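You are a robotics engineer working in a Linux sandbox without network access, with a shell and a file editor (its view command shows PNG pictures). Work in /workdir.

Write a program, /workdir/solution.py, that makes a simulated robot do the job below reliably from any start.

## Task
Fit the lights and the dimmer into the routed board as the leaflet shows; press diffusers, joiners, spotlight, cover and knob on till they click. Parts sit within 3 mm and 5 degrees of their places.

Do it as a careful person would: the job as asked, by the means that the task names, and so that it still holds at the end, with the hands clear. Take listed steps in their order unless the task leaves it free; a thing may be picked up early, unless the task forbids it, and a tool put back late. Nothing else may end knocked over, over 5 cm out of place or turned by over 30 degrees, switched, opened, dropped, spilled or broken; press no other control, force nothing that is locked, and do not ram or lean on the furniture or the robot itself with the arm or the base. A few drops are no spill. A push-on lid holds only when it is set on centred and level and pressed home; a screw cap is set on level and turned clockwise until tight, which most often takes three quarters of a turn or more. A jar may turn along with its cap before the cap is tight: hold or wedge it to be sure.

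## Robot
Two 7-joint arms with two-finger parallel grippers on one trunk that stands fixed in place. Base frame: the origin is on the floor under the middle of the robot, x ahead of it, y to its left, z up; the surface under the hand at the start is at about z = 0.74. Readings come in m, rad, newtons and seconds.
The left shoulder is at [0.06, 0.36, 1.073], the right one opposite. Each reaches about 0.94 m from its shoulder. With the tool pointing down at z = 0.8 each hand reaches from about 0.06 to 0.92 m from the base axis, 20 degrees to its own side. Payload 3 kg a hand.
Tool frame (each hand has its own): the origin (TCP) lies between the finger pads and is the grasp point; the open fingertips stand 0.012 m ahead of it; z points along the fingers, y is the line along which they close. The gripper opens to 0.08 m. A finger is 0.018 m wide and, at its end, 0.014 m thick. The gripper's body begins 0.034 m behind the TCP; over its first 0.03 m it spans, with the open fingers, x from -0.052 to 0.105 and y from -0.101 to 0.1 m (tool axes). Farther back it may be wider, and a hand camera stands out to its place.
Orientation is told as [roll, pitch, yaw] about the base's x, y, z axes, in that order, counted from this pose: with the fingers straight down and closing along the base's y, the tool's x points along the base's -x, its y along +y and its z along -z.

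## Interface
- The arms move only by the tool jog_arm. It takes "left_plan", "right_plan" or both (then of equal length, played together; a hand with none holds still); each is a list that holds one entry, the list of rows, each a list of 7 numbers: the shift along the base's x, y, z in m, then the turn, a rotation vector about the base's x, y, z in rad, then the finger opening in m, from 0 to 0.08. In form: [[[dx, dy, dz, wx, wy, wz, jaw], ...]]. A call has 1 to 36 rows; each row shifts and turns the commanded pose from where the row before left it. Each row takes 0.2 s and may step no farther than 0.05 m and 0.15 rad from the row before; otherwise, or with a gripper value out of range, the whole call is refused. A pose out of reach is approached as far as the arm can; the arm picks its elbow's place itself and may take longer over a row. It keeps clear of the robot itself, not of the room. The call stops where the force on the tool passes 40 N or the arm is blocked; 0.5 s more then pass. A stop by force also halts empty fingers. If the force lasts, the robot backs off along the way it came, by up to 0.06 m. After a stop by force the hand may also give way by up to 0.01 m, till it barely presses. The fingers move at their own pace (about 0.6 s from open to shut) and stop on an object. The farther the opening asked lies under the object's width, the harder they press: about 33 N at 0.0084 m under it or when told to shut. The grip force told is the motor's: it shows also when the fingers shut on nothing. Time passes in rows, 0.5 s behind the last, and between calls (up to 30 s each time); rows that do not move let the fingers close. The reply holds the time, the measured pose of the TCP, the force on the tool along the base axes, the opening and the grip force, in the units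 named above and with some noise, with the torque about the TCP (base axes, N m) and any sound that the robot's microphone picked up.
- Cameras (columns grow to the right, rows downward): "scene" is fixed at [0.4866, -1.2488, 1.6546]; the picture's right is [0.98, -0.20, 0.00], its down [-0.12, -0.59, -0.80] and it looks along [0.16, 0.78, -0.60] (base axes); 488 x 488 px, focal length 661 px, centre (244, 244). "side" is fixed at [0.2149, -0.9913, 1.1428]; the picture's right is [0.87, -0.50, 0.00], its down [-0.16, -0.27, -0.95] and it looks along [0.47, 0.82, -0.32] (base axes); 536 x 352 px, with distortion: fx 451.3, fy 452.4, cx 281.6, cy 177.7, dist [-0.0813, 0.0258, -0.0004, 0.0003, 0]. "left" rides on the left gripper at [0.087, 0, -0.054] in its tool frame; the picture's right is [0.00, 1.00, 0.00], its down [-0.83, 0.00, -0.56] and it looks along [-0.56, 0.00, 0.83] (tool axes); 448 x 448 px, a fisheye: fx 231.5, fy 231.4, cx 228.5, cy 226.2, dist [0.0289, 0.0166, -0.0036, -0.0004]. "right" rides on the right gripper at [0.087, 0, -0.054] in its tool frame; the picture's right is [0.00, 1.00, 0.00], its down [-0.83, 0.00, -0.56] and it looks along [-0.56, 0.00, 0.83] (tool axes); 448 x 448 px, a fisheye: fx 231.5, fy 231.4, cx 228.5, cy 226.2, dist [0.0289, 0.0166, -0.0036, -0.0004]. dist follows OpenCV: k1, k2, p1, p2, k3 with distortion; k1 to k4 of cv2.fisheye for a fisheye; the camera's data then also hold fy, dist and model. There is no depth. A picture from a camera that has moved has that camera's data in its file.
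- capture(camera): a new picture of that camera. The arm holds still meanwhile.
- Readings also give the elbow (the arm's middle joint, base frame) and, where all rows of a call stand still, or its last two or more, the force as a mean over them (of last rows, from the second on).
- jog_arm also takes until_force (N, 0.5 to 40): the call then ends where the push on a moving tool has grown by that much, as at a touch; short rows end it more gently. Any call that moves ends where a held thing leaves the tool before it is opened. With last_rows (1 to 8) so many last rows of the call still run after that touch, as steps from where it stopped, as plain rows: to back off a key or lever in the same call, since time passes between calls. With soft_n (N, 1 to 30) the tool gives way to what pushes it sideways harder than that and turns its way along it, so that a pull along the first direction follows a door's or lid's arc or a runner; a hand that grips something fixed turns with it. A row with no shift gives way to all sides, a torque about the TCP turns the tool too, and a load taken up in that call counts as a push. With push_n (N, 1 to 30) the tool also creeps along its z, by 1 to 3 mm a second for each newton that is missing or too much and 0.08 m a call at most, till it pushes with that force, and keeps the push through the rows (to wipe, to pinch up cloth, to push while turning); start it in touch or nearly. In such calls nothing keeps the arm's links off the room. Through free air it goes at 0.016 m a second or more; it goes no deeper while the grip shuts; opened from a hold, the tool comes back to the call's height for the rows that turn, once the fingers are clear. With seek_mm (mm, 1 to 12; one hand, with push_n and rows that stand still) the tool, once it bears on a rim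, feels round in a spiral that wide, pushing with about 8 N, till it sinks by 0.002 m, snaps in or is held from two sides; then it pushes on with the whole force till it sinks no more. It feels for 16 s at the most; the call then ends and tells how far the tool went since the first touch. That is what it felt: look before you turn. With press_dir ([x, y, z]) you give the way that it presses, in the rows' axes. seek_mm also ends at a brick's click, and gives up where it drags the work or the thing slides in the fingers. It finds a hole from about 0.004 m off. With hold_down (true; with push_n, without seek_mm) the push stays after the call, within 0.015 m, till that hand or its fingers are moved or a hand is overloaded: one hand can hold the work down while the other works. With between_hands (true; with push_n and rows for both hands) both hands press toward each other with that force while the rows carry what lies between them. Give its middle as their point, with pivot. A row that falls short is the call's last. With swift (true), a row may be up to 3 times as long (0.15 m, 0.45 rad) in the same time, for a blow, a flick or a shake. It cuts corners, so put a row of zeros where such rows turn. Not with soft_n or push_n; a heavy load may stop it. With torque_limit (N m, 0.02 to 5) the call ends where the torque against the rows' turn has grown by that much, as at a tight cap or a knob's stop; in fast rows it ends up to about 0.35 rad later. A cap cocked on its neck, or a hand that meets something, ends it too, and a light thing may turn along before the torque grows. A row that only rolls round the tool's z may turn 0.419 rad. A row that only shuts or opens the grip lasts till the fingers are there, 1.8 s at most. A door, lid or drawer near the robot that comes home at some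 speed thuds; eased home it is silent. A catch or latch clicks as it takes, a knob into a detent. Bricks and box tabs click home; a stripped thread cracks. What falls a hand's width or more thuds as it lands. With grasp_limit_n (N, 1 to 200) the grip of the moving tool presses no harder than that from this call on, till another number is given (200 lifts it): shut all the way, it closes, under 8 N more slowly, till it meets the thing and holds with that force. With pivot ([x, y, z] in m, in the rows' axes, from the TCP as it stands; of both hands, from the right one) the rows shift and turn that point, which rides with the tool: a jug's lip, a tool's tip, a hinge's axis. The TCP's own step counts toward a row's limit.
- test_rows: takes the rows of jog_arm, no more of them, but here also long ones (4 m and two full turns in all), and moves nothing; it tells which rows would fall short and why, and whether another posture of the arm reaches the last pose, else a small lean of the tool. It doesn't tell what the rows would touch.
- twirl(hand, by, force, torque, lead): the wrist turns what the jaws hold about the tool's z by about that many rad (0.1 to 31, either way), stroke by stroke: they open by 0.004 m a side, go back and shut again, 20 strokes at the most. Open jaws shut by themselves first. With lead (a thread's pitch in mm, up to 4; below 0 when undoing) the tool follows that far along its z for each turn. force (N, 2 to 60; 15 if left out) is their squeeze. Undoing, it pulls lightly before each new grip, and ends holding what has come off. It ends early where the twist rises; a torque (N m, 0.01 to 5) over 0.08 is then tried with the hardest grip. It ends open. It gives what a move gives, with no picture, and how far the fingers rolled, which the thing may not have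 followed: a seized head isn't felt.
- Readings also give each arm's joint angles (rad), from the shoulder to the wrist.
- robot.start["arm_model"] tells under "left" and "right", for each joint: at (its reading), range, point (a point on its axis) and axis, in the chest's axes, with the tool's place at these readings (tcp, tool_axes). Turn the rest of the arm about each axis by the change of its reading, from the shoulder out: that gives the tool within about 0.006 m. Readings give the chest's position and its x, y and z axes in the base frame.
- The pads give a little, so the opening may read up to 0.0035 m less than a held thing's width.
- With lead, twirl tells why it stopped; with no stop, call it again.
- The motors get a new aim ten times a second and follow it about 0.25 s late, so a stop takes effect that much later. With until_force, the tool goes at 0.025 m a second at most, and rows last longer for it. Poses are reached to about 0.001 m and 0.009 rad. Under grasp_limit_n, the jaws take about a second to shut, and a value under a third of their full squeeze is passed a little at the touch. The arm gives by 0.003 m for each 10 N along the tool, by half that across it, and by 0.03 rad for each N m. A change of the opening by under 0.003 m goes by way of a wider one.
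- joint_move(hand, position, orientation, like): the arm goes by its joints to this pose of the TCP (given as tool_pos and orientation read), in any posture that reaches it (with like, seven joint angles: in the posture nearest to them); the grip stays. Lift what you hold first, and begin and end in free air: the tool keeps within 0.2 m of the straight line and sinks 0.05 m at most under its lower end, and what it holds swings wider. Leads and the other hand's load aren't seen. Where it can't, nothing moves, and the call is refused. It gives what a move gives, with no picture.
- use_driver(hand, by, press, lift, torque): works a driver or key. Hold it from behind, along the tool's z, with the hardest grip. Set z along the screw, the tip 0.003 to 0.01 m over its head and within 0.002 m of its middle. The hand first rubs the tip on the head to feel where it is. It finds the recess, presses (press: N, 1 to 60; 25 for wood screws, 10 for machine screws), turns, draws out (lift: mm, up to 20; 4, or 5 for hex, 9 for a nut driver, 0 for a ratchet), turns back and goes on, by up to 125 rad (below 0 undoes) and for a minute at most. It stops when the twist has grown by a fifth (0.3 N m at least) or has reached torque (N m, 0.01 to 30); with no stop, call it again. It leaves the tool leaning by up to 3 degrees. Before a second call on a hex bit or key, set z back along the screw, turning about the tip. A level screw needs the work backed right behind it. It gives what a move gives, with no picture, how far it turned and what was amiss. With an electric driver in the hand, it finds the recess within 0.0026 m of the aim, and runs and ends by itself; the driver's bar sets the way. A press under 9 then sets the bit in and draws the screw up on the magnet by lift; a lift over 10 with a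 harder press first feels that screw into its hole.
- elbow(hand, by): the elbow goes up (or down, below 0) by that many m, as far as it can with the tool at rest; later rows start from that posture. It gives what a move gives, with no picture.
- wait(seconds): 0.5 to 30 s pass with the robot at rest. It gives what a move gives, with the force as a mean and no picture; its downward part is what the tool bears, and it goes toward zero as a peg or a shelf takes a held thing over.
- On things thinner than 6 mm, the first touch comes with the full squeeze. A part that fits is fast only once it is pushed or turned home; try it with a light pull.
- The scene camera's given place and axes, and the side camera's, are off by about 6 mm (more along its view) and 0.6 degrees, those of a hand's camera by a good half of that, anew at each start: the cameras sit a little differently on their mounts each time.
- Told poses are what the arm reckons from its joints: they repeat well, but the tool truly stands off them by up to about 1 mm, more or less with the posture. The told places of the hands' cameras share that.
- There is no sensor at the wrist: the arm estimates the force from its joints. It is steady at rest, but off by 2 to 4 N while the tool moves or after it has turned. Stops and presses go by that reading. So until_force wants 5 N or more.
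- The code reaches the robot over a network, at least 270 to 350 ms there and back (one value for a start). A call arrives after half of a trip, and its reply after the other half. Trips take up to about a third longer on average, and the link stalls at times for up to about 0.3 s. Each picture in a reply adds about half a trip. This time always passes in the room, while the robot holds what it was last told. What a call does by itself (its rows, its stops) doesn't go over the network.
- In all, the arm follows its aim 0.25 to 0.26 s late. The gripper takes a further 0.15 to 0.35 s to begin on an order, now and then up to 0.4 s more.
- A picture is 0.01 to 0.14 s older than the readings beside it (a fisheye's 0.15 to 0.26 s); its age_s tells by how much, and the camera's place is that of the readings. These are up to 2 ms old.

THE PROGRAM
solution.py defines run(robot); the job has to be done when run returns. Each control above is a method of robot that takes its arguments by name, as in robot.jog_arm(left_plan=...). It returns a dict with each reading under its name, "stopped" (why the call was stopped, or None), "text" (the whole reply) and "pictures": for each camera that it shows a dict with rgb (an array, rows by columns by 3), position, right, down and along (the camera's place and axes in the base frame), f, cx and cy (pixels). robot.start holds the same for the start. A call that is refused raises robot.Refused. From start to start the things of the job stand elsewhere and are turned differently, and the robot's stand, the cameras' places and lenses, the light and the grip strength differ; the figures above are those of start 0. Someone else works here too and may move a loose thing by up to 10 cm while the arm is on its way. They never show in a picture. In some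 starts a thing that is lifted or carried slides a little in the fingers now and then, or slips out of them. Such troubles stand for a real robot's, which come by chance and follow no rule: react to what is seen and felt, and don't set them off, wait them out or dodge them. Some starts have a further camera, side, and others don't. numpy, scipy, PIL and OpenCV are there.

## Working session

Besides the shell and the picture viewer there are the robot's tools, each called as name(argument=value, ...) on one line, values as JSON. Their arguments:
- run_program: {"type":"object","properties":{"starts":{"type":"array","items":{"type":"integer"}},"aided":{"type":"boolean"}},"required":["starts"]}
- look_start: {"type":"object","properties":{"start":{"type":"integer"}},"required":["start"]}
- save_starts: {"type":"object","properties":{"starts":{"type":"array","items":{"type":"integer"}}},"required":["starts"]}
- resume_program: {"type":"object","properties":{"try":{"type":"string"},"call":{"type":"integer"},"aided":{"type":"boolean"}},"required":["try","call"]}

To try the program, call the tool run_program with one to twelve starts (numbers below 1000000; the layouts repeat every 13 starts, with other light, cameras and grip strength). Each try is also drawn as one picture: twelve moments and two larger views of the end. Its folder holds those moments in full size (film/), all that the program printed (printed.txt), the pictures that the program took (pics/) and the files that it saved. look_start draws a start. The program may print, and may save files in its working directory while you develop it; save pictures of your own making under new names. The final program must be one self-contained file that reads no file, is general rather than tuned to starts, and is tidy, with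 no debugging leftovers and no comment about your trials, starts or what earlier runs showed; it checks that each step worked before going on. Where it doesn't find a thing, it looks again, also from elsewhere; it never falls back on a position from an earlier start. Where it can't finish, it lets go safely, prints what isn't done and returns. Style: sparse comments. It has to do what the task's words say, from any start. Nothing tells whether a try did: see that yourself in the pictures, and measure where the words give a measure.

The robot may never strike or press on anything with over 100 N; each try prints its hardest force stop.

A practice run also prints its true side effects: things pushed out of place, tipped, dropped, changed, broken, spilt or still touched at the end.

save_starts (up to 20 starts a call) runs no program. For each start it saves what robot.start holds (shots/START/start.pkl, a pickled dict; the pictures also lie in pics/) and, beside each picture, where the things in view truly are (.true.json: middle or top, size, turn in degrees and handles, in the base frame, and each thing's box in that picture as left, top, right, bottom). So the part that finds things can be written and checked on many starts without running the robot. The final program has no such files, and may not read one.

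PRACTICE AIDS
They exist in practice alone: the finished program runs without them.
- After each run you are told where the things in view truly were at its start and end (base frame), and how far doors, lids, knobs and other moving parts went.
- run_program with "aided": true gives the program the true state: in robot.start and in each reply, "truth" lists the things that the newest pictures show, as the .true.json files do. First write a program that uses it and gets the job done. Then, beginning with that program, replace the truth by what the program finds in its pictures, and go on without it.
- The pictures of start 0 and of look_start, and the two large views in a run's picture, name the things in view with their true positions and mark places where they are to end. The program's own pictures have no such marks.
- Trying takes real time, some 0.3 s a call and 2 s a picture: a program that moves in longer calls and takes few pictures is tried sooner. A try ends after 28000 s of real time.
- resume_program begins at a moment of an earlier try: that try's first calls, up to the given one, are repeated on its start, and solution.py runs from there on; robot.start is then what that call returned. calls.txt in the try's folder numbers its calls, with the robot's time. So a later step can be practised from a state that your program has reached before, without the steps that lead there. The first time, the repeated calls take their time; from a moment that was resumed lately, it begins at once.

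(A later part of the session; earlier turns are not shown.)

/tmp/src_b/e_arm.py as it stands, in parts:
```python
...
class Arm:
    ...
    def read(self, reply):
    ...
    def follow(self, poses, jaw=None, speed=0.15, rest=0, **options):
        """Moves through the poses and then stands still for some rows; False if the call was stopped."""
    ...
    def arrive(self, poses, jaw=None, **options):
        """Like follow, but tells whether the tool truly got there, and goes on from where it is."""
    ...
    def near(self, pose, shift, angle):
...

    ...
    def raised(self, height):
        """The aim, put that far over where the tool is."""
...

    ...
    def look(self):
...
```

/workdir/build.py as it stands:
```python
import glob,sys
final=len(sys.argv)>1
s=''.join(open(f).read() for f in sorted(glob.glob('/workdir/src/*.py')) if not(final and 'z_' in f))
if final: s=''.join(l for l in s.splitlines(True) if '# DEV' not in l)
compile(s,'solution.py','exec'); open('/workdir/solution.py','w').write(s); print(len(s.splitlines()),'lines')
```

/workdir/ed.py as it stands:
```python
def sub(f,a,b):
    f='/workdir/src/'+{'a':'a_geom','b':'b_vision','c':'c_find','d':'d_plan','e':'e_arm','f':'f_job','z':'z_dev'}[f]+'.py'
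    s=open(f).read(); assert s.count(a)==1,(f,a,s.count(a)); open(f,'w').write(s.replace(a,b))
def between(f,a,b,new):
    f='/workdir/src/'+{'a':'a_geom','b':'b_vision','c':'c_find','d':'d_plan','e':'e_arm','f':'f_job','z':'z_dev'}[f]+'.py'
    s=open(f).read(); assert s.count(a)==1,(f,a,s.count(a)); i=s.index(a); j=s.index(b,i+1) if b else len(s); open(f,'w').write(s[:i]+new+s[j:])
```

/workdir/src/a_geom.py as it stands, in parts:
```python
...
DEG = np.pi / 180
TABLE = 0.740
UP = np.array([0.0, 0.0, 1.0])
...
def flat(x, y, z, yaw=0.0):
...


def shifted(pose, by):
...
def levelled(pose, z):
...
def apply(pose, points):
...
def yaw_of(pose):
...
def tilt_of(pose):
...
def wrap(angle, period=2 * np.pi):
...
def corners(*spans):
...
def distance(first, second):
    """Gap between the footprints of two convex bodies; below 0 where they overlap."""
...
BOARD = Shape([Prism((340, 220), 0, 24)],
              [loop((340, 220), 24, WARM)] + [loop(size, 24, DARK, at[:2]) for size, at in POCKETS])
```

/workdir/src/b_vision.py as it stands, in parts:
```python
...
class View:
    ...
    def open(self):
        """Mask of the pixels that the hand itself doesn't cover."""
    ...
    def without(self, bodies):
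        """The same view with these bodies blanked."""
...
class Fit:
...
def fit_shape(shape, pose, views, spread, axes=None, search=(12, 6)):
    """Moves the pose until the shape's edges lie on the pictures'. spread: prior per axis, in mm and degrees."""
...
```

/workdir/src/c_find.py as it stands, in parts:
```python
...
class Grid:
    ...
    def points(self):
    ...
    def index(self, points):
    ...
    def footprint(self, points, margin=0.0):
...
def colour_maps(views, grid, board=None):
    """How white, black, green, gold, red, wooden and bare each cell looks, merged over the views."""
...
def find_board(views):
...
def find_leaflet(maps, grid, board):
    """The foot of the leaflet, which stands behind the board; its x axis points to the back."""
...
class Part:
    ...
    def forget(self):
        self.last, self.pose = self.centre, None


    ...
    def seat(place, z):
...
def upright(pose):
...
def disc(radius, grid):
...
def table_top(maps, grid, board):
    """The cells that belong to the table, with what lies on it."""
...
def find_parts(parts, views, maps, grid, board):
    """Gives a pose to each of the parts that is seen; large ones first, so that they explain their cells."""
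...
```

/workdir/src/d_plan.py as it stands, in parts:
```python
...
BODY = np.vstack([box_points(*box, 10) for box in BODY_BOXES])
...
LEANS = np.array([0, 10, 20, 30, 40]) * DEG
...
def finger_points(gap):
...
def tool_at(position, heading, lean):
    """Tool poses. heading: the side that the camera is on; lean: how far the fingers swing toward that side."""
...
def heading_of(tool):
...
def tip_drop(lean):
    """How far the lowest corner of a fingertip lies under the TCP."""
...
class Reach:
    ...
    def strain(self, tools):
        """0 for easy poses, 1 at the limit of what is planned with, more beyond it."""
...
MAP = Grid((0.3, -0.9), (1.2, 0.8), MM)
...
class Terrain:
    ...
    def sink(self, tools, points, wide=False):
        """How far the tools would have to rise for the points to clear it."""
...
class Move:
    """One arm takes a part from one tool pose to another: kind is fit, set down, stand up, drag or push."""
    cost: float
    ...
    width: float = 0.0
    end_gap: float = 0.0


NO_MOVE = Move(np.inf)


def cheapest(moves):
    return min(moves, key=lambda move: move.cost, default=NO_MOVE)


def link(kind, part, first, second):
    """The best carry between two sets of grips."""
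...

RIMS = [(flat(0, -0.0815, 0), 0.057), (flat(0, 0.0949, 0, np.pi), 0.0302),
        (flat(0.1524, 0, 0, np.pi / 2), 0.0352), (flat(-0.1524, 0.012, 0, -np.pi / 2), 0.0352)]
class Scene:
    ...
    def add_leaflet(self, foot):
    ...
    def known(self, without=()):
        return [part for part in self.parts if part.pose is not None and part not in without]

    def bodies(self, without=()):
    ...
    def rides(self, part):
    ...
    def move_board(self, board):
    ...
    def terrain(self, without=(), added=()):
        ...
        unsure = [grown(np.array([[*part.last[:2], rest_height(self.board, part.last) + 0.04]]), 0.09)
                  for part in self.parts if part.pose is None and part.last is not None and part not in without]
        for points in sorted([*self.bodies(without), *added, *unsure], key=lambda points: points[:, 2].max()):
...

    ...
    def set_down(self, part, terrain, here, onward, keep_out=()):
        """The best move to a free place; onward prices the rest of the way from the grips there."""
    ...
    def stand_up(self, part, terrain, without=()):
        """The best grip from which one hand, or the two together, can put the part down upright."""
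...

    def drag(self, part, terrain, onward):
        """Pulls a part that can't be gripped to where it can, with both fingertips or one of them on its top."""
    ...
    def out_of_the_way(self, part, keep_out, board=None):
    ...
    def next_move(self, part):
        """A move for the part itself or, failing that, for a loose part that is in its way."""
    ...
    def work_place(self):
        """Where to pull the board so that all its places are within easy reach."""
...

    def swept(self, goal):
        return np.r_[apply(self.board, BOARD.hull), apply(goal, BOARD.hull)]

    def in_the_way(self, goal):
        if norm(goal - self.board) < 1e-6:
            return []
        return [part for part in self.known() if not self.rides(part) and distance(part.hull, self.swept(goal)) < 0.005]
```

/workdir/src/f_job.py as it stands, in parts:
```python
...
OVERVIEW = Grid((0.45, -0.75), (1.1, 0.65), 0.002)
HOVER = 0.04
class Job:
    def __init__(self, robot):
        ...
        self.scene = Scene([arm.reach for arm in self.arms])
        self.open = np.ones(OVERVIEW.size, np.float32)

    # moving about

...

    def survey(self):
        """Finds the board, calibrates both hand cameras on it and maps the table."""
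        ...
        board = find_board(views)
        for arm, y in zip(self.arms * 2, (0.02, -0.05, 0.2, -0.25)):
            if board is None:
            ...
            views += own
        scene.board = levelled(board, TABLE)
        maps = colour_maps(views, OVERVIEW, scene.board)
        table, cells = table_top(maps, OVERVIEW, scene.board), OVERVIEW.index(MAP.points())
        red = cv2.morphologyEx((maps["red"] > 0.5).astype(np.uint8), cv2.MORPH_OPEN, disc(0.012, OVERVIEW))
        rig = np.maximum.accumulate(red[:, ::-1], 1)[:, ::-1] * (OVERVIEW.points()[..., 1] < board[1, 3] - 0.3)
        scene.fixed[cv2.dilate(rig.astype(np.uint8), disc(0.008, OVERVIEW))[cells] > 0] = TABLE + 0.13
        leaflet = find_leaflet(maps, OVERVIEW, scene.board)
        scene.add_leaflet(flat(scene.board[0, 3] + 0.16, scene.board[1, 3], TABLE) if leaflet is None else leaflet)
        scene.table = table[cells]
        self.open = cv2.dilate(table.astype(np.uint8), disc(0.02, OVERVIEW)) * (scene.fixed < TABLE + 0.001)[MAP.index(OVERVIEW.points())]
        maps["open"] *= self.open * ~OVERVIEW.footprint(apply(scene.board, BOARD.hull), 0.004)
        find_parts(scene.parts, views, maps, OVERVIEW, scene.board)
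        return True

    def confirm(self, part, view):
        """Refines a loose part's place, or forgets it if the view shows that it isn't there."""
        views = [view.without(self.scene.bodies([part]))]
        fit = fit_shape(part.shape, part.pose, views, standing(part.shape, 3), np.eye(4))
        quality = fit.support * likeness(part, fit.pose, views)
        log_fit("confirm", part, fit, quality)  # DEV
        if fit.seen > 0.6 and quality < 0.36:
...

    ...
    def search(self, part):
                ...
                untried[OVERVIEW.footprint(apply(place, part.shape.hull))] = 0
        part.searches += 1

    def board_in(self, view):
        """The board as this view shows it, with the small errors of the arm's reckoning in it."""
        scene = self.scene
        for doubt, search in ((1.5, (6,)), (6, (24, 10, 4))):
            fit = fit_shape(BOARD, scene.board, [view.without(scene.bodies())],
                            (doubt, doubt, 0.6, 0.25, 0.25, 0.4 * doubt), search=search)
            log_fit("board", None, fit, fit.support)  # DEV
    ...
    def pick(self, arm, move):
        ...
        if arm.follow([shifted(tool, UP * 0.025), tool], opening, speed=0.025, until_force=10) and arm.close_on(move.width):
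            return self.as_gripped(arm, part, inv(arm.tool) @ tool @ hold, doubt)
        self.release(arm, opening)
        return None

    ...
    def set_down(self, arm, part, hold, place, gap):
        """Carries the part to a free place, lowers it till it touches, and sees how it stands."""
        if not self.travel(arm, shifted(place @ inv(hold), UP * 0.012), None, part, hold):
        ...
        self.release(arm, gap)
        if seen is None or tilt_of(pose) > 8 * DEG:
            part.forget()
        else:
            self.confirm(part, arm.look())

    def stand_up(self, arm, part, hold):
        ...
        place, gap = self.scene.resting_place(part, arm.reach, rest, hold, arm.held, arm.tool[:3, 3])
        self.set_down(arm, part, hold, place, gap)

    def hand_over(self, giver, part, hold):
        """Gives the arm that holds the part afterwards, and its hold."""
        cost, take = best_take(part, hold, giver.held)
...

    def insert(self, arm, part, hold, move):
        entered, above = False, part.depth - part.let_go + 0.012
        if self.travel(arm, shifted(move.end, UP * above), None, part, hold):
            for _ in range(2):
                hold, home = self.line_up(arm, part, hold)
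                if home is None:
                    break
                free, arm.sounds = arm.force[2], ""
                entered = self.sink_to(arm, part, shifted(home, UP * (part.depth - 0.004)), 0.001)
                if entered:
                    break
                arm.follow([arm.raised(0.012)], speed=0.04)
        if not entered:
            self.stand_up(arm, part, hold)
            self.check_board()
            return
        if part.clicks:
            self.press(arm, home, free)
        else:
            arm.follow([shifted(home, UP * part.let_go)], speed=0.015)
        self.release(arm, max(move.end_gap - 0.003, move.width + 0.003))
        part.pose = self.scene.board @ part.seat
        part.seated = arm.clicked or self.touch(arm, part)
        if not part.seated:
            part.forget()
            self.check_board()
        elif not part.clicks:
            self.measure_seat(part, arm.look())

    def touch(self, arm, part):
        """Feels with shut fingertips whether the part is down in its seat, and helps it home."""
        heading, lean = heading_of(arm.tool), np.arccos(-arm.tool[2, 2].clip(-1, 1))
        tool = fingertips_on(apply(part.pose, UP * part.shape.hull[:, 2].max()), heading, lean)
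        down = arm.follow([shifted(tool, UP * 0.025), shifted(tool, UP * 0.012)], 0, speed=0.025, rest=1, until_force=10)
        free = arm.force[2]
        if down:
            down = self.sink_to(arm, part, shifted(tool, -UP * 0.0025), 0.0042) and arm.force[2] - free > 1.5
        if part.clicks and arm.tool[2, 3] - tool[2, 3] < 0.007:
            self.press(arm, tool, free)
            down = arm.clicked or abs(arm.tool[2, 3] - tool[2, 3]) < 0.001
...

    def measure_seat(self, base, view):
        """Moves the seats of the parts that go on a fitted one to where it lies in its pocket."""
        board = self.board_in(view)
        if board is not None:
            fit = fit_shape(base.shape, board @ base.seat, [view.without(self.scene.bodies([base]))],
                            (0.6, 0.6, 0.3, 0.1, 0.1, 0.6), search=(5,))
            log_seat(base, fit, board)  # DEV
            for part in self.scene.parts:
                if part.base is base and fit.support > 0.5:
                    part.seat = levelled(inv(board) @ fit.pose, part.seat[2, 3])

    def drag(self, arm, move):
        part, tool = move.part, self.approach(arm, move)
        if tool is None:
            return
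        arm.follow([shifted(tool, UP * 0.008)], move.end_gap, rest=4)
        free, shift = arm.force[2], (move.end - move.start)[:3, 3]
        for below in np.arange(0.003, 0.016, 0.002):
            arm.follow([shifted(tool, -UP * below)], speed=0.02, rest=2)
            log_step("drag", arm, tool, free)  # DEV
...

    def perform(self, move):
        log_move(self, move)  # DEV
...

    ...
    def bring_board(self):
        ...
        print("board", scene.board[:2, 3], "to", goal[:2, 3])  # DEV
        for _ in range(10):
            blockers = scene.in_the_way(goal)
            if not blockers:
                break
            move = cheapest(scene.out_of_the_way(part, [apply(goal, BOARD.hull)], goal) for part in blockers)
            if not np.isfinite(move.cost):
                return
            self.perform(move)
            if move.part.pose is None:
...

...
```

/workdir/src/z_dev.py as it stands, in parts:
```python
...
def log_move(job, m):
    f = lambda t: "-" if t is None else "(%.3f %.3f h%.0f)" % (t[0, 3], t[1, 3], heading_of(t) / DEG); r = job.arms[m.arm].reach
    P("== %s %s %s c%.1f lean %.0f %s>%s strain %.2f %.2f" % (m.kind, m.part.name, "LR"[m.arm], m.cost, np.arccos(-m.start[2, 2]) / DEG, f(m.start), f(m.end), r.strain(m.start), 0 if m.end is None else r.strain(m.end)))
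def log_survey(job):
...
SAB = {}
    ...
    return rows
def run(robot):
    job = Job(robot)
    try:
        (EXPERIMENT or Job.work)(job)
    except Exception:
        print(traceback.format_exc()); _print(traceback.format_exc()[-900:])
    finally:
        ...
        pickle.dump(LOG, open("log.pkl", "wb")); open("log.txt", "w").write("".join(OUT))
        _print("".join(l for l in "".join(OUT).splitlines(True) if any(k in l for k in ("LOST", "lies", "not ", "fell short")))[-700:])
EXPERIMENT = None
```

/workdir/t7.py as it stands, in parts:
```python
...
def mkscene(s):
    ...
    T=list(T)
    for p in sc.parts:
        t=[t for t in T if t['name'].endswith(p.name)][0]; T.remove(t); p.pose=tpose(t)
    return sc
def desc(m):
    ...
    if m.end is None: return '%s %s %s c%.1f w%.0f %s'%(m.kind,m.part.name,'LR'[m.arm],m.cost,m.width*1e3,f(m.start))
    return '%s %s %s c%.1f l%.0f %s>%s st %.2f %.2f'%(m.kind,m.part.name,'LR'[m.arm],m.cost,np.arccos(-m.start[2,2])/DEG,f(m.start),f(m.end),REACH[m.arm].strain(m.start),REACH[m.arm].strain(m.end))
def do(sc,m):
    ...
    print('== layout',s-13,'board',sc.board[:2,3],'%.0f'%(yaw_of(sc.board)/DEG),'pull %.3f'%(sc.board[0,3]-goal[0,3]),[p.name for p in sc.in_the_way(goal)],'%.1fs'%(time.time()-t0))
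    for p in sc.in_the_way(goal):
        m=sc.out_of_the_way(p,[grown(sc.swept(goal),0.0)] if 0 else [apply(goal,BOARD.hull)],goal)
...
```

View /workdir/start0/pics/000_scene.png

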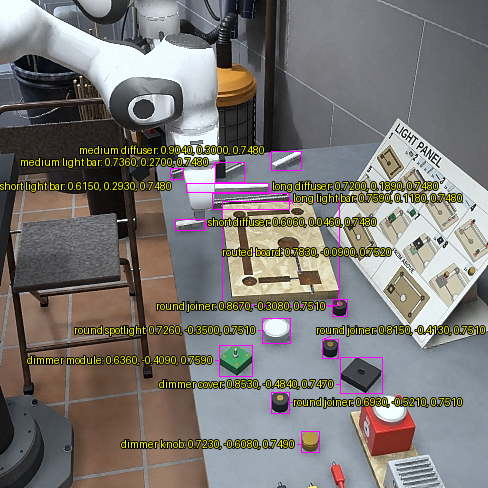

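```bash
cd /workdir && rm -rf /tmp/src_c && cp -r src /tmp/src_c && cat > /tmp/e1.py <<'EOF'
import sys; sys.path.insert(0,'/workdir')
from ed import *
sub('c','''        self.last, self.pose = self.centre, None
''','''        self.last, self.pose, self.seated, self.searches = self.centre, None, False, 0
''')
sub('d','''kind is fit, set down, stand up, drag or push."""''','''kind is fit, set down, stand up, drag, push or pull."""''')
sub('d','''    end_gap: float = 0.0

''','''    end_gap: float = 0.0

    @property
    def possible(self):
        return np.isfinite(self.cost)

    @property
    def opening(self):
        return max(self.end_gap - 0.003, self.width + 0.003)

''')
s=open('/workdir/src/d_plan.py').read()
for n in ('best','move','freed'):
    s=s.replace(f'np.isfinite({n}.cost)',f'{n}.possible')
open('/workdir/src/d_plan.py','w').write(s)
sub('d','''    def swept(self, goal):
        return np.r_[apply(self.board, BOARD.hull), apply(goal, BOARD.hull)]

    def in_the_way(self, goal):
        if norm(goal - self.board) < 1e-6:
            return []
        return [part for part in self.known() if not self.rides(part) and distance(part.hull, self.swept(goal)) < 0.005]
''','''    def board_off(self, goal):
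        return norm(goal[:2, 3] - self.board[:2, 3])

    def in_the_way(self, goal):
        swept = np.r_[apply(self.board, BOARD.hull), apply(goal, BOARD.hull)]
        return [part for part in self.known()
                if self.board_off(goal) and not self.rides(part) and distance(part.hull, swept) < 0.005]

    def toward(self, goal):
        """The next move that gets the board to the goal: clear its way, then pinch it between near edge and pocket."""
        if self.in_the_way(goal):
            return cheapest(self.out_of_the_way(part, [apply(goal, BOARD.hull)], goal) for part in self.in_the_way(goal))
        place, width = min(RIMS, key=lambda rim: (self.board @ rim[0])[0, 3])
        terrain, moves = self.terrain(), []
        for heading, lean in corners(yaw_of(place) + np.array([0, np.pi]), LEANS):
            grip = tool_at(place[:3, 3] + UP * (0.0165 + tip_drop(lean)), heading, lean)
            start, end = self.board @ grip, goal @ grip
            if max(terrain.sink(start, finger_points(width + 0.006)), terrain.sink(start, BODY, True)) < 0:
                moves += [Move(reach.strain(start) ** 2 + reach.strain(end) ** 2 + (lean - 0.25) ** 2, "pull", None, arm,
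                               start, end, width) for arm, reach in enumerate(self.reaches) if reach.strain(start) <= 1]
        return cheapest(moves)
''')

sub('f','''        self.open = np.ones(OVERVIEW.size, np.float32)
''','''        self.open = np.ones(OVERVIEW.size, np.float32)
        self.board_home = None
''')
between('f','''    def survey(self):''','''        for arm, y in zip''','''    def survey(self, views):
        """Finds the board, calibrates both hand cameras on it and maps the table."""
        scene, board = self.scene, find_board(views) if views else None
''')
between('f','''        scene.board = levelled(board, TABLE)
        maps''','''    def confirm(''','''        scene.board = levelled(board, TABLE)
        self.map_table(views)
        return True

    def map_table(self, views):
        scene, board = self.scene, self.scene.board
        maps, cells = colour_maps(views, OVERVIEW, board), OVERVIEW.index(MAP.points())
        red = cv2.morphologyEx((maps["red"] > 0.5).astype(np.uint8), cv2.MORPH_OPEN, disc(0.012, OVERVIEW))
        rig = np.maximum.accumulate(red[:, ::-1], 1)[:, ::-1] * (OVERVIEW.points()[..., 1] < board[1, 3] - 0.3)
        scene.fixed[cv2.dilate(rig.astype(np.uint8), disc(0.008, OVERVIEW))[cells] > 0] = TABLE + 0.13
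        leaflet = find_leaflet(maps, OVERVIEW, board)
        scene.add_leaflet(flat(board[0, 3] + 0.16, board[1, 3], TABLE) if leaflet is None else leaflet)
        table = table_top(maps, OVERVIEW, board)
        scene.table = table[cells]
        self.open = cv2.dilate(table.astype(np.uint8), disc(0.02, OVERVIEW))
        self.open *= (scene.fixed < TABLE + 0.001)[MAP.index(OVERVIEW.points())]
        maps["open"] *= self.open * ~OVERVIEW.footprint(apply(board, BOARD.hull), 0.004)
        find_parts(scene.parts, views, maps, OVERVIEW, board)

''')
sub('f','''        part.searches += 1

''','''        part.searches += 1

    def find_lost(self):
        for _, part in itertools.product(range(SEARCHES + 1), self.scene.parts):
            if part.pose is None and part.searches < SEARCHES:
                self.search(part)

''')
sub('d','''                  for part in self.parts if part.pose is None and part.last is not None and part not in without]''',
'''                  for part in self.parts
                  if part.pose is None and part.last is not None and part.searches < SEARCHES and part not in without]''')
sub('d','''RIMS = [''','''SEARCHES = 3
RIMS = [''')
sub('f','''            return self.as_gripped(arm, part, inv(arm.tool) @ tool @ hold, doubt)
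''','''            part.pushed = False
            return self.as_gripped(arm, part, inv(arm.tool) @ tool @ hold, doubt)
''')
sub('f','''"""Carries the part to a free place, lowers it till it touches, and sees how it stands."""''',
'''"""Carries the part to a free place and lowers it till it touches; True if it was seen to be upright."""''')
sub('f','''        if seen is None or tilt_of(pose) > 8 * DEG:
            part.forget()
        else:
            self.confirm(part, arm.look())
''','''        return seen is not None and tilt_of(pose) < 8 * DEG
''')
sub('f','''        self.set_down(arm, part, hold, place, gap)

''','''        self.set_down(arm, part, hold, place, gap)
        part.forget()

''')
between('f','''    def insert(self, arm''','''    def touch(''','''    def insert(self, arm, part, hold, move):
        arrived = self.travel(arm, shifted(move.end, UP * (part.depth - part.let_go + 0.012)), None, part, hold)
        for _ in range(2 * arrived):
            hold, home = self.line_up(arm, part, hold)
            if home is None:
                break
            free, arm.sounds = arm.force[2], ""
            if self.sink_to(arm, part, shifted(home, UP * (part.depth - 0.004)), 0.001):
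                if part.clicks:
                    self.press(arm, home, free)
                else:
                    arm.follow([shifted(home, UP * part.let_go)], speed=0.015)
                self.release(arm, move.opening)
                return self.settle(arm, part)
            arm.follow([arm.raised(0.012)], speed=0.04)
        arm.arrive([arm.raised(HOVER)])
        self.follow_board(arm.look().without([apply(arm.tool @ hold, part.shape.hull)]))
        self.stand_up(arm, part, hold)
        self.check_seat(part)

    def settle(self, arm, part):
        """Makes sure of a part that has been let go at its seat."""
        part.pose = self.scene.board @ part.seat
        part.seated = arm.clicked or self.touch(arm, part)
        if not part.seated:
            part.forget()
            self.check_seat(part)
        elif not part.clicks:
            self.measure_seat(part, arm.look())

    def check_seat(self, part):
        """After a miss: whether the board, and the part that this one goes on, are still in their places."""
        self.find_lost()
        if self.check_board() and part.base and part.base.seated:
            fit = self.measure_seat(part.base, self.look_at(part.base.centre, 0.17))
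            if fit.seen > 0.6 and fit.support < 0.3:
                part.base.forget()

''')
sub('f','''        heading, lean = heading_of(arm.tool), np.arccos(-arm.tool[2, 2].clip(-1, 1))
''','''        part.pushed = True
        heading, lean = heading_of(arm.tool), np.arccos(-arm.tool[2, 2].clip(-1, 1))
''')
between('f','''    def measure_seat(''','''    def drag(''','''    def measure_seat(self, base, view):
        """Moves the seats of the parts that go on a fitted one to where it lies in its pocket."""
        board = self.board_in(view)
        if board is None:
            return Fit(base.pose)
        fit = fit_shape(base.shape, board @ base.seat, [view.without(self.scene.bodies([base]))],
                        (0.6, 0.6, 0.3, 0.1, 0.1, 0.6), search=(5,))
        log_seat(base, fit, board)  # DEV
        for part in self.scene.parts:
            if part.base is base and fit.support > 0.5:
                part.seat = levelled(inv(board) @ fit.pose, part.seat[2, 3])
        return fit

    def push(self, arm, move):
        arm.sounds = ""
        if self.travel(arm, shifted(move.start, UP * HOVER), 0.06) and self.follow_board(arm.look()):
            self.settle(arm, move.part)

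''')
between('f','''    def perform(self''',None,'''    def carry(self, arm, move):
        part, start = move.part, move.part.pose
        try:
            hold = self.pick(arm, move)
            if hold is None:
                return
            if move.kind == "fit":
                self.insert(arm, part, hold, move)
            elif move.kind == "stand up":
                self.stand_up(arm, part, hold)
            elif self.set_down(arm, part, hold, move.end @ inv(move.start) @ start, move.opening):
                self.confirm(part, arm.look())
            else:
                part.forget()
        except Slipped as slip:
            arm = slip.args[0]
            log_lost(arm, part)  # DEV
            part.last, part.pose = arm.tool[:3, 3], None
            for each in self.arms:
                if each.tool[2, 2] > -0.7:
                    self.withdraw(each, 0.12)
            arm.arrive([arm.raised(HOVER)])

    # the board

    def pull(self, arm, move):
        scene, before = self.scene, self.scene.board
        if not self.travel(arm, shifted(move.start, UP * HOVER), move.width + 0.006):
            return
        if not (self.follow_board(arm.look()) or self.check_board()) or scene.board_off(before) > 0.008:
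            return
        tool = scene.board @ inv(before) @ move.start
        if arm.near(shifted(tool, UP * HOVER), 0.01, 5 * DEG) and arm.follow([shifted(tool, UP * 0.02), tool],
                                                                             speed=0.025, until_force=10):
            arm.open(0)
            print("rim gap", arm.gap, move.width)  # DEV
            if abs(arm.gap - move.width) < 0.008:
                start = arm.tool
                self.board_home = scene.board if self.board_home is None else self.board_home
                arm.follow([move.end], speed=0.05, rest=1)
                log_step("pulled", arm, move.end, 0)  # DEV
                scene.move_board(levelled(arm.tool @ inv(start) @ scene.board, TABLE))
        self.release(arm, move.width + 0.005)
        if not self.follow_board(arm.look()):
            self.check_board()

    def bring_board(self):
        """Gets the board to where all its places are within reach."""
        scene = self.scene
        goal = scene.work_place()
        print("board", scene.board[:2, 3], "to", goal[:2, 3])  # DEV
        for _ in range(16):
            if abs(goal[1, 3] - scene.board[1, 3]) > 0.015 or abs(wrap(yaw_of(goal) - yaw_of(scene.board))) > 5 * DEG:
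                goal = scene.work_place()
            if scene.board_off(goal) < 0.01 or not self.perform(scene.toward(goal)):
                return

    def push_board(self, goal):
        """Pushes the board away with both fingertips on its near edge."""
        scene = self.scene
        yaw = wrap(yaw_of(scene.board), np.pi / 2)
        ahead, shift = flat(0, 0, 0, yaw)[:3, 0], goal[:3, 3] - scene.board[:3, 3]
        edge = ((apply(scene.board, BOARD.hull) - scene.board[:3, 3]) @ ahead).min()
        tool = tool_at(scene.board[:3, 3] + ahead * (edge - 0.011) + UP * 0.02, yaw + np.pi, 0)
        arm = min(self.arms, key=lambda arm: arm.reach.strain(shifted(tool, shift)) + 0.01 * arm.parked)
        behind = shifted(tool, -ahead * 0.008)
        if self.travel(arm, shifted(behind, UP * HOVER), 0.08) and arm.follow([behind], speed=0.025, until_force=10):
            start = arm.tool
            arm.follow([tool, shifted(tool, shift)], speed=0.04, until_force=20)
            log_step("pushed", arm, shifted(tool, shift), 0)  # DEV
            scene.move_board(shifted(scene.board, (arm.tool - start)[:3, 3] * [1, 1, 0] - ahead * 0.01))
            arm.follow([shifted(arm.aim, -ahead * 0.008)])
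        arm.follow([arm.raised(HOVER + 0.02)])

    def return_board(self):
        scene, home = self.scene, self.board_home
        for _ in range(3):
            if home is None or not self.check_board() or home[0, 3] - scene.board[0, 3] < 0.015 or scene.in_the_way(home):
                return
            self.push_board(shifted(home, [0, np.clip(scene.board[1, 3] - home[1, 3], -1, 1), 0]))

    # the whole job

    def perform(self, move):
        """False if there is no such move."""
        if move.possible:
            log_move(self, move)  # DEV
            if move.part:
                move.part.moves += 1
            action = {"drag": self.drag, "push": self.push, "pull": self.pull}.get(move.kind, self.carry)
            action(self.arms[move.arm], move)
            self.find_lost()
        return move.possible

    def fit(self, part):
        """Works on a part till it is seated. Where no move is left, it looks at the part and the board once more."""
        stuck = False
        for _ in range(24):
            if part.base and not part.base.seated and part.base.moves < 24:
                self.fit(part.base)
            if part.seated or part.pose is None or part.base and not part.base.seated:
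                return
            if not self.perform(self.scene.next_move(part)):
                if stuck:
                    return
                stuck = True
                part.forget()
                self.check_board()
                self.find_lost()
                self.bring_board()

    def work(self):
        pictures = self.robot.start["pictures"]
        if self.survey([View(pictures[arm.name], arm.mount, arm.tool, arm.gap) for arm in self.arms]) or self.survey([]):
            log_survey(self)  # DEV
            self.find_lost()
            self.bring_board()
            for part in self.scene.parts:
                self.fit(part)
            self.return_board()

    def leave(self):
        """Puts down what is still held, clears the hands and tells what isn't done."""
        for arm in self.arms:
            with contextlib.suppress(Slipped, self.robot.Refused):
                if arm.held:
                    arm.follow([arm.raised(TABLE + 0.012 - arm.tool[2, 3])], until_force=8)
                    self.release(arm, arm.held + 0.012)
                self.park(arm)
        undone = [part.name for part in self.scene.parts if not part.seated]
        print("not fitted: " + ", ".join(undone) if undone else "all parts fitted")


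def run(robot):
    job = Job(robot)
    try:
        job.work()
    except robot.Refused as refusal:
        print("stopped:", refusal)
    finally:
        job.leave()
''')
sub('f','shifted(home, [0, np.clip(scene.board[1, 3] - home[1, 3], -1, 1), 0])','home')
sub('z','''def run(robot):
    job = Job(robot)
    try:
        (EXPERIMENT or Job.work)(job)
''','''def run(robot):
    job = Job(robot)
    try:
        if SAB: SAB["rng"] = np.random.default_rng(int(robot.start["left_tool_pos"][0] * 1e5 + robot.start["pictures"]["left"]["rgb"].sum()) + SAB.get("seed", 0))
        (EXPERIMENT or Job.work)(job); job.leave()
''')
sub('z','''(m.kind, m.part.name, "LR"''','''(m.kind, m.part.name if m.part else "board", "LR"''')
sub('z','''("LOST", "lies", "not ", "fell short")''','''("LOST", "lies", "fitted", "fell short")''')
EOF
python /tmp/e1.py && python build.py && python - <<'EOF'
s=open('/workdir/t7.py').read()
a=s.index("    for p in sc.in_the_way(goal):"); b=s.index("    for p in sc.parts:\n        for k")
s=s[:a]+'''    for _ in range(10):
        if sc.board_off(goal)<.01: break
        m=sc.toward(goal)
        if not m.possible: print('  FAIL board'); sc.move_board(goal); break
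        print('  ',desc(m))
        if m.kind=='pull': sc.move_board(goal)
        else: do(sc,m)
'''+s[b:]
s=s.replace("(m.kind,m.part.name,'LR'[m.arm],m.cost,np.arccos","(m.kind,m.part.name if m.part else '','LR'[m.arm],m.cost,np.arccos")
open('/workdir/t7.py','w').write(s)
EOF
(python t7.py 0 13 14 15 16 17 18 19 > /tmp/o1.txt 2>&1 &  python t7.py 0 20 21 22 23 24 25 > /tmp/o2.txt 2>&1; wait); cat /tmp/o1.txt /tmp/o2.txt
```

```text
2124 lines
== layout 0 board [ 0.78 -0.09] 84 pull 0.100 ['short diffuser'] 1.3s
   set down short diffuser R c4.5 l20 (0.61 0.05 h-173)>(0.63 -0.30 h 174) st 0.00 0.00
   pull  R c0.0 l10 (0.69 -0.08 h -96)>(0.59 -0.08 h -96) st 0.00 0.00
== layout 1 board [ 0.75 -0.04] -88 pull 0.100 ['dimmer module'] 1.3s
   set down dimmer module R c4.3 l20 (0.58 -0.22 h -84)>(0.70 -0.33 h-118) st 0.00 0.00
   pull  R c0.0 l10 (0.67 -0.04 h -88)>(0.57 -0.04 h -88) st 0.00 0.00
   drag dimmer cover R c6.0 l40 (0.94 -0.28 h   5)>(0.87 -0.27 h   5) st 1.03 0.59 1.1s
== layout 2 board [ 0.74 -0.05] 1 pull 0.070 [] 0.7s
   pull  R c0.0 l10 (0.59 -0.04 h -89)>(0.52 -0.04 h -89) st 0.00 0.00
   fit medium light bar L c5.2 l30 (0.79 0.28 h   0)>(0.79 -0.02 h -89) st 0.53 0.88 0.0s
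   set down joiner R c5.8 l20 (0.83 -0.45 h -40)>(0.70 0.12 h   1) st 0.00 0.00 0.3s
== layout 3 board [0.79 0.01] -87 pull 0.070 ['long diffuser'] 1.3s
   set down long diffuser R c5.8 l10 (0.63 0.09 h -95)>(0.67 -0.44 h-117) st 0.02 0.00
   pull  L c0.0 l10 (0.71 0.00 h  93)>(0.64 0.00 h  93) st 0.10 0.00
   drag dimmer cover R c5.8 l40 (0.93 -0.34 h -14)>(0.85 -0.34 h -14) st 0.61 0.60 1.7s
== layout 4 board [ 0.74 -0.08] -179 pull 0.070 [] 0.7s
   pull  R c0.0 l10 (0.59 -0.09 h -89)>(0.52 -0.09 h -89) st 0.00 0.00
   set down short light bar L c4.7 l10 (0.82 0.29 h  22)>(0.63 0.09 h -29) st 0.00 0.00 0.3s
   drag short diffuser L c11.7 l40 (0.94 0.29 h  10)>(0.80 0.38 h  10) st 0.92 0.91 1.4s
   set down short diffuser L c4.6 l10 (0.80 0.38 h 125)>(0.65 0.10 h 121) st 0.13 0.00 0.4s
== layout 5 board [ 0.78 -0.04] -90 pull 0.130 ['joiner', 'joiner'] 1.3s
   set down joiner R c4.2 l20 (0.63 -0.19 h -91)>(0.66 -0.27 h-105) st 0.00 0.00
   set down joiner R c4.3 l20 (0.60 -0.08 h 134)>(0.61 -0.31 h 105) st 0.00 0.00
   pull  R c0.0 l10 (0.69 -0.04 h -90)>(0.56 -0.04 h -90) st 0.00 0.00
   drag medium diffuser L c6.7 l40 (0.91 0.22 h  21)>(0.82 0.34 h  21) st 0.60 0.63 2.2s
== layout 6 board [ 0.76 -0.05] -90 pull 0.130 ['dimmer module'] 1.4s
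   set down dimmer module R c4.4 l20 (0.60 0.04 h-167)>(0.63 -0.29 h 150) st 0.00 0.00
   pull  R c0.0 l10 (0.68 -0.05 h -90)>(0.55 -0.05 h -90) st 0.00 0.00
   set down short diffuser L c4.6 l30 (0.86 0.17 h  16)>(0.84 0.11 h  -0) st 0.06 0.00 1.9s
   drag long light bar L c8.1 l40 (0.94 0.25 h  -7)>(0.85 0.36 h  -7) st 0.98 0.66 0.9s
   drag joiner R c7.8 l40 (0.92 -0.42 h  -9)>(0.83 -0.39 h  -9) st 0.43 0.76 0.2s
== layout 7 board [ 0.78 -0.04] -88 pull 0.130 ['long diffuser', 'joiner'] 1.4s
   set down joiner R c4.2 l20 (0.62 -0.15 h 143)>(0.66 -0.26 h 137) st 0.00 0.00
   set down long diffuser R c4.9 l20 (0.62 0.01 h -90)>(0.60 -0.49 h -88) st 0.00 0.00
   pull  R c0.0 l10 (0.70 -0.04 h -88)>(0.57 -0.04 h -88) st 0.00 0.00
== layout 8 board [ 0.76 -0.05] 86 pull 0.085 [] 1.4s
   pull  R c0.0 l10 (0.66 -0.05 h -94)>(0.58 -0.05 h -94) st 0.00 0.00
   drag medium light bar L c7.1 l40 (0.93 0.30 h  11)>(0.82 0.38 h  11) st 0.78 0.81 1.0s
   drag joiner R c6.5 l40 (0.92 -0.42 h  -7)>(0.88 -0.36 h  -7) st 0.54 0.53 0.6s
== layout 9 board [0.77 0.05] -88 pull 0.040 ['dimmer module'] 1.3s
   set down dimmer module R c4.5 l20 (0.61 -0.06 h -66)>(0.70 -0.19 h-118) st 0.00 0.00
   pull  L c0.0 l10 (0.69 0.05 h  92)>(0.65 0.05 h  92) st 0.00 0.00
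== layout 10 board [0.76 0.06] -89 pull 0.025 ['joiner', 'dimmer cover'] 1.4s
   set down joiner R c4.3 l20 (0.60 -0.02 h 130)>(0.74 -0.16 h 121) st 0.00 0.00
   set down dimmer cover R c4.7 l20 (0.60 -0.12 h -88)>(0.74 -0.25 h-119) st 0.00 0.00
   pull  L c0.0 l10 (0.68 0.06 h  91)>(0.65 0.06 h  91) st 0.00 0.00
   drag medium light bar L c6.0 l40 (0.88 0.41 h  48)>(0.83 0.35 h  48) st 0.03 0.00 2.0s
== layout 11 board [ 0.78 -0.03] -91 pull 0.130 ['dimmer module'] 1.4s
   set down dimmer module R c4.3 l20 (0.62 -0.11 h-178)>(0.62 -0.27 h 149) st 0.00 0.00
   pull  R c0.0 l10 (0.69 -0.03 h -91)>(0.56 -0.03 h -91) st 0.00 0.00
== layout 12 board [0.79 0.07] -94 pull 0.115 ['short light bar'] 1.3s
   set down short light bar L c4.6 l10 (0.63 0.27 h 101)>(0.77 0.45 h 146) st 0.00 0.00
   pull  L c0.0 l10 (0.71 0.07 h  86)>(0.60 0.07 h  86) st 0.00 0.00
   set down joiner R c4.8 l20 (0.75 -0.19 h 116)>(0.69 -0.15 h 116) st 0.00 0.00 0.4s
```

run_program(starts=[43,45,40], aided=true)

```text
start 43: the program ran to its end; ended at 124 s after 47 calls; force stops 0; side effects: none; picture: runs/018_start43/film.png
truly, at the start (base frame, m): routed board middle [0.739, -0.082, 0.752], turned -179.0 degrees; long light bar middle [0.673, 0.077, 0.748], turned 3.0 degrees; medium light bar middle [0.603, 0.216, 0.748], turned -94.0 degrees; short light bar middle [0.824, 0.295, 0.748], turned -158.0 degrees; dimmer module middle [0.818, -0.338, 0.759], turned -117.0 degrees; long diffuser middle [0.748, 0.189, 0.748], turned 33.0 degrees; medium diffuser middle [0.674, 0.321, 0.748], turned 96.0 degrees; short diffuser middle [0.932, 0.285, 0.748], turned 125.0 degrees; round joiner middle [0.783, -0.471, 0.751], turned -17.0 degrees; round joiner middle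 [0.629, -0.236, 0.751], turned 104.0 degrees; round joiner middle [0.745, -0.332, 0.751], turned -46.0 degrees; round spotlight middle [0.654, -0.312, 0.751], turned 151.0 degrees; dimmer cover middle [0.694, -0.465, 0.747], turned -116.0 degrees; dimmer knob middle [0.625, -0.389, 0.749], turned -74.0 degrees
truly, at the end (base frame, m): routed board middle [0.674, -0.059, 0.752], turned -179.0 degrees; long light bar middle [0.786, 0.148, 0.748], turned 31.0 degrees; medium light bar middle [0.603, 0.216, 0.748], turned -94.0 degrees; short light bar middle [0.824, 0.295, 0.748], turned -158.0 degrees; dimmer module middle [0.818, -0.338, 0.759], turned -117.0 degrees; long diffuser middle [0.748, 0.189, 0.748], turned 33.0 degrees; medium diffuser middle [0.674, 0.321, 0.748], turned 96.0 degrees; short diffuser middle [0.932, 0.285, 0.748], turned 125.0 degrees; round joiner middle [0.783, -0.471, 0.751], turned -17.0 degrees; round joiner middle [0.629, -0.236, 0.751], turned 104.0 degrees; round joiner middle [0.745, -0.332, 0.751], turned -46.0 degrees; round spotlight middle [0.654, -0.312, 0.751], turned 151.0 degrees; dimmer cover middle [0.694, -0.465, 0.747], turned -116.0 degrees; dimmer knob middle [0.625, -0.389, 0.749], turned -74.0 degrees; black plug middle [0.658, -0.645, 0.747], turned 90.0 degrees; yellow plug middle [0.704, -0.655, 0.747], turned 90.0 degrees
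~~~^^^^^^
  File "solution.py", line 1632, in search
    for place in self.leads(part, view, untried)[:2]:
                 ~~~~~~~~~~^^^^^^^^^^^^^^^^^^^^^
  File "solution.py", line 1612, in leads
    maps = colour_maps(self.masked(part, [view]), OVERVIEW, board)
                       ~~~~~~~~~~~^^^^^^^^^^^^^^
  File "solution.py", line 1585, in masked
    return [view.without([other.hull for other in alike]) for view in views]
            ~~~~~~~~~~~~^^^^^^^^^^^^^^^^^^^^^^^^^^^^^^^^^
  File "solution.py", line 316, in without
    self.blot(view.open, points, 3)
    ~~~~~~~~~^^^^^^^^^^^^^^^^^^^^^^
  File "solution.py", line 293, in blot
    cv2.fillConvexPoly(mask, outline, 0)
    ~~~~~~~~~~~~~~~~~~^^^^^^^^^^^^^^^^^^
cv2.error: OpenCV(4.12.0) /io/opencv/modules/imgproc/src/drawing.cpp:2404: error: (-215:Assertion failed) points.checkVector(2, CV_32S) >= 0 in function 'fillConvexPoly'

start 45: the program ran to its end; ended at 150 s after 58 calls; force stops 0; side effects: none; picture: runs/018_start45/film.png
truly, at the start (base frame, m): routed board middle [0.76, -0.05, 0.752], turned -90.0 degrees; long light bar middle [0.933, 0.251, 0.748], turned -90.0 degrees; medium light bar middle [0.672, 0.329, 0.748], turned 7.0 degrees; short light bar middle [0.732, 0.173, 0.748], turned -148.0 degrees; dimmer module middle [0.596, 0.038, 0.759], turned 103.0 degrees; long diffuser middle [0.735, 0.225, 0.748], turned 0.0 degrees; medium diffuser middle [0.788, 0.345, 0.748], turned 139.0 degrees; short diffuser middle [0.861, 0.175, 0.748], turned 16.0 degrees; round joiner middle [0.738, -0.518, 0.751], turned -34.0 degrees; round joiner middle [0.933, -0.388, 0.751], turned 23.0 degrees; round joiner middle [0.722, -0.286, 0.751], turned -55.0 degrees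; round spotlight middle [0.65, -0.467, 0.751], turned -85.0 degrees; dimmer cover middle [0.759, -0.419, 0.747], turned -167.0 degrees; dimmer knob middle [0.779, -0.353, 0.749], turned -17.0 degrees
truly, at the end (base frame, m): routed board middle [0.63, -0.052, 0.752], turned -91.0 degrees; long light bar middle [0.88, 0.329, 0.748], turned -90.0 degrees; medium light bar middle [0.672, 0.329, 0.748], turned 7.0 degrees; short light bar middle [0.732, 0.173, 0.748], turned -148.0 degrees; dimmer module middle [0.618, -0.284, 0.759], turned 60.0 degrees; long diffuser middle [0.735, 0.225, 0.748], turned 0.0 degrees; medium diffuser middle [0.788, 0.345, 0.748], turned 139.0 degrees; short diffuser middle [0.843, 0.115, 0.748], turned -1.0 degrees; round joiner middle [0.738, -0.518, 0.751], turned -34.0 degrees; round joiner middle [0.933, -0.388, 0.751], turned 23.0 degrees; round joiner middle [0.722, -0.286, 0.751], turned -55.0 degrees; round spotlight middle [0.65, -0.467, 0.751], turned -85.0 degrees; dimmer cover middle [0.759, -0.419, 0.747], turned -167.0 degrees; dimmer knob middle [0.779, -0.353, 0.749], turned -17.0 degrees; black plug middle [0.658, -0.645, 0.747], turned 90.0 degrees; light panel leaflet middle [1.025, -0.103, 0.873], turned -102.0 degrees
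~~~^^^^^^
  File "solution.py", line 1632, in search
    for place in self.leads(part, view, untried)[:2]:
                 ~~~~~~~~~~^^^^^^^^^^^^^^^^^^^^^
  File "solution.py", line 1612, in leads
    maps = colour_maps(self.masked(part, [view]), OVERVIEW, board)
                       ~~~~~~~~~~~^^^^^^^^^^^^^^
  File "solution.py", line 1585, in masked
    return [view.without([other.hull for other in alike]) for view in views]
            ~~~~~~~~~~~~^^^^^^^^^^^^^^^^^^^^^^^^^^^^^^^^^
  File "solution.py", line 316, in without
    self.blot(view.open, points, 3)
    ~~~~~~~~~^^^^^^^^^^^^^^^^^^^^^^
  File "solution.py", line 293, in blot
    cv2.fillConvexPoly(mask, outline, 0)
    ~~~~~~~~~~~~~~~~~~^^^^^^^^^^^^^^^^^^
cv2.error: OpenCV(4.12.0) /io/opencv/modules/imgproc/src/drawing.cpp:2404: error: (-215:Assertion failed) points.checkVector(2, CV_32S) >= 0 in function 'fillConvexPoly'

start 40: the program ran to its end; ended at 324 s after 148 calls; force stops 0; side effects: none; picture: runs/018_start40/film.png
truly, at the start (base frame, m): routed board middle [0.748, -0.036, 0.752], turned -88.0 degrees; long light bar middle [0.676, 0.18, 0.748], turned -2.0 degrees; medium light bar middle [0.909, 0.346, 0.748], turned 42.0 degrees; short light bar middle [0.619, 0.297, 0.748], turned 20.0 degrees; dimmer module middle [0.582, -0.22, 0.759], turned 96.0 degrees; long diffuser middle [0.769, 0.221, 0.748], turned 1.0 degrees; medium diffuser middle [0.745, 0.292, 0.748], turned -36.0 degrees; short diffuser middle [0.677, 0.383, 0.748], turned 163.0 degrees; round joiner middle [0.621, -0.314, 0.751], turned -60.0 degrees; round joiner middle [0.762, -0.284, 0.751], turned 42.0 degrees; round joiner middle [0.768, -0.475, 0.751], turned 56.0 degrees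; round spotlight middle [0.617, -0.524, 0.751], turned 45.0 degrees; dimmer cover middle [0.929, -0.284, 0.747], turned -28.0 degrees; dimmer knob middle [0.634, -0.401, 0.749], turned -150.0 degrees
truly, at the end (base frame, m): routed board middle [0.648, -0.038, 0.752], turned -88.0 degrees; long light bar middle [0.719, -0.036, 0.762], turned -88.0 degrees; medium light bar middle [0.652, -0.163, 0.762], turned 1.0 degrees; short light bar middle [0.664, 0.088, 0.762], turned 1.0 degrees; dimmer module middle [0.69, -0.277, 0.759], turned 92.0 degrees; long diffuser middle [0.719, -0.036, 0.773], turned -88.0 degrees; medium diffuser middle [0.649, 0.183, 0.748], turned 1.0 degrees; short diffuser middle [0.677, 0.383, 0.748], turned 163.0 degrees; round joiner middle [0.621, -0.314, 0.751], turned -60.0 degrees; round joiner middle [0.762, -0.284, 0.751], turned 42.0 degrees; round joiner middle [0.768, -0.475, 0.751], turned 56.0 degrees; round spotlight middle [0.617, -0.524, 0.751], turned 45.0 degrees; dimmer cover middle [0.929, -0.284, 0.747], turned -28.0 degrees; dimmer knob middle [0.634, -0.401, 0.749], turned -150.0 degrees; black plug middle [0.658, -0.645, 0.747], turned 90.0 degrees; light panel leaflet middle [1.046, -0.001, 0.873], turned -88.0 degrees
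~~~^^^^^^
  File "solution.py", line 1632, in search
    for place in self.leads(part, view, untried)[:2]:
                 ~~~~~~~~~~^^^^^^^^^^^^^^^^^^^^^
  File "solution.py", line 1612, in leads
    maps = colour_maps(self.masked(part, [view]), OVERVIEW, board)
                       ~~~~~~~~~~~^^^^^^^^^^^^^^
  File "solution.py", line 1585, in masked
    return [view.without([other.hull for other in alike]) for view in views]
            ~~~~~~~~~~~~^^^^^^^^^^^^^^^^^^^^^^^^^^^^^^^^^
  File "solution.py", line 316, in without
    self.blot(view.open, points, 3)
    ~~~~~~~~~^^^^^^^^^^^^^^^^^^^^^^
  File "solution.py", line 293, in blot
    cv2.fillConvexPoly(mask, outline, 0)
    ~~~~~~~~~~~~~~~~~~^^^^^^^^^^^^^^^^^^
cv2.error: OpenCV(4.12.0) /io/opencv/modules/imgproc/src/drawing.cpp:2404: error: (-215:Assertion failed) points.checkVector(2, CV_32S) >= 0 in function 'fillConvexPoly'


  88.1 LOST dimmer module at [0.618, -0.24, 0.804] real
  88.1    lies [([0.583, -0.217, 0.759], 0)]
```

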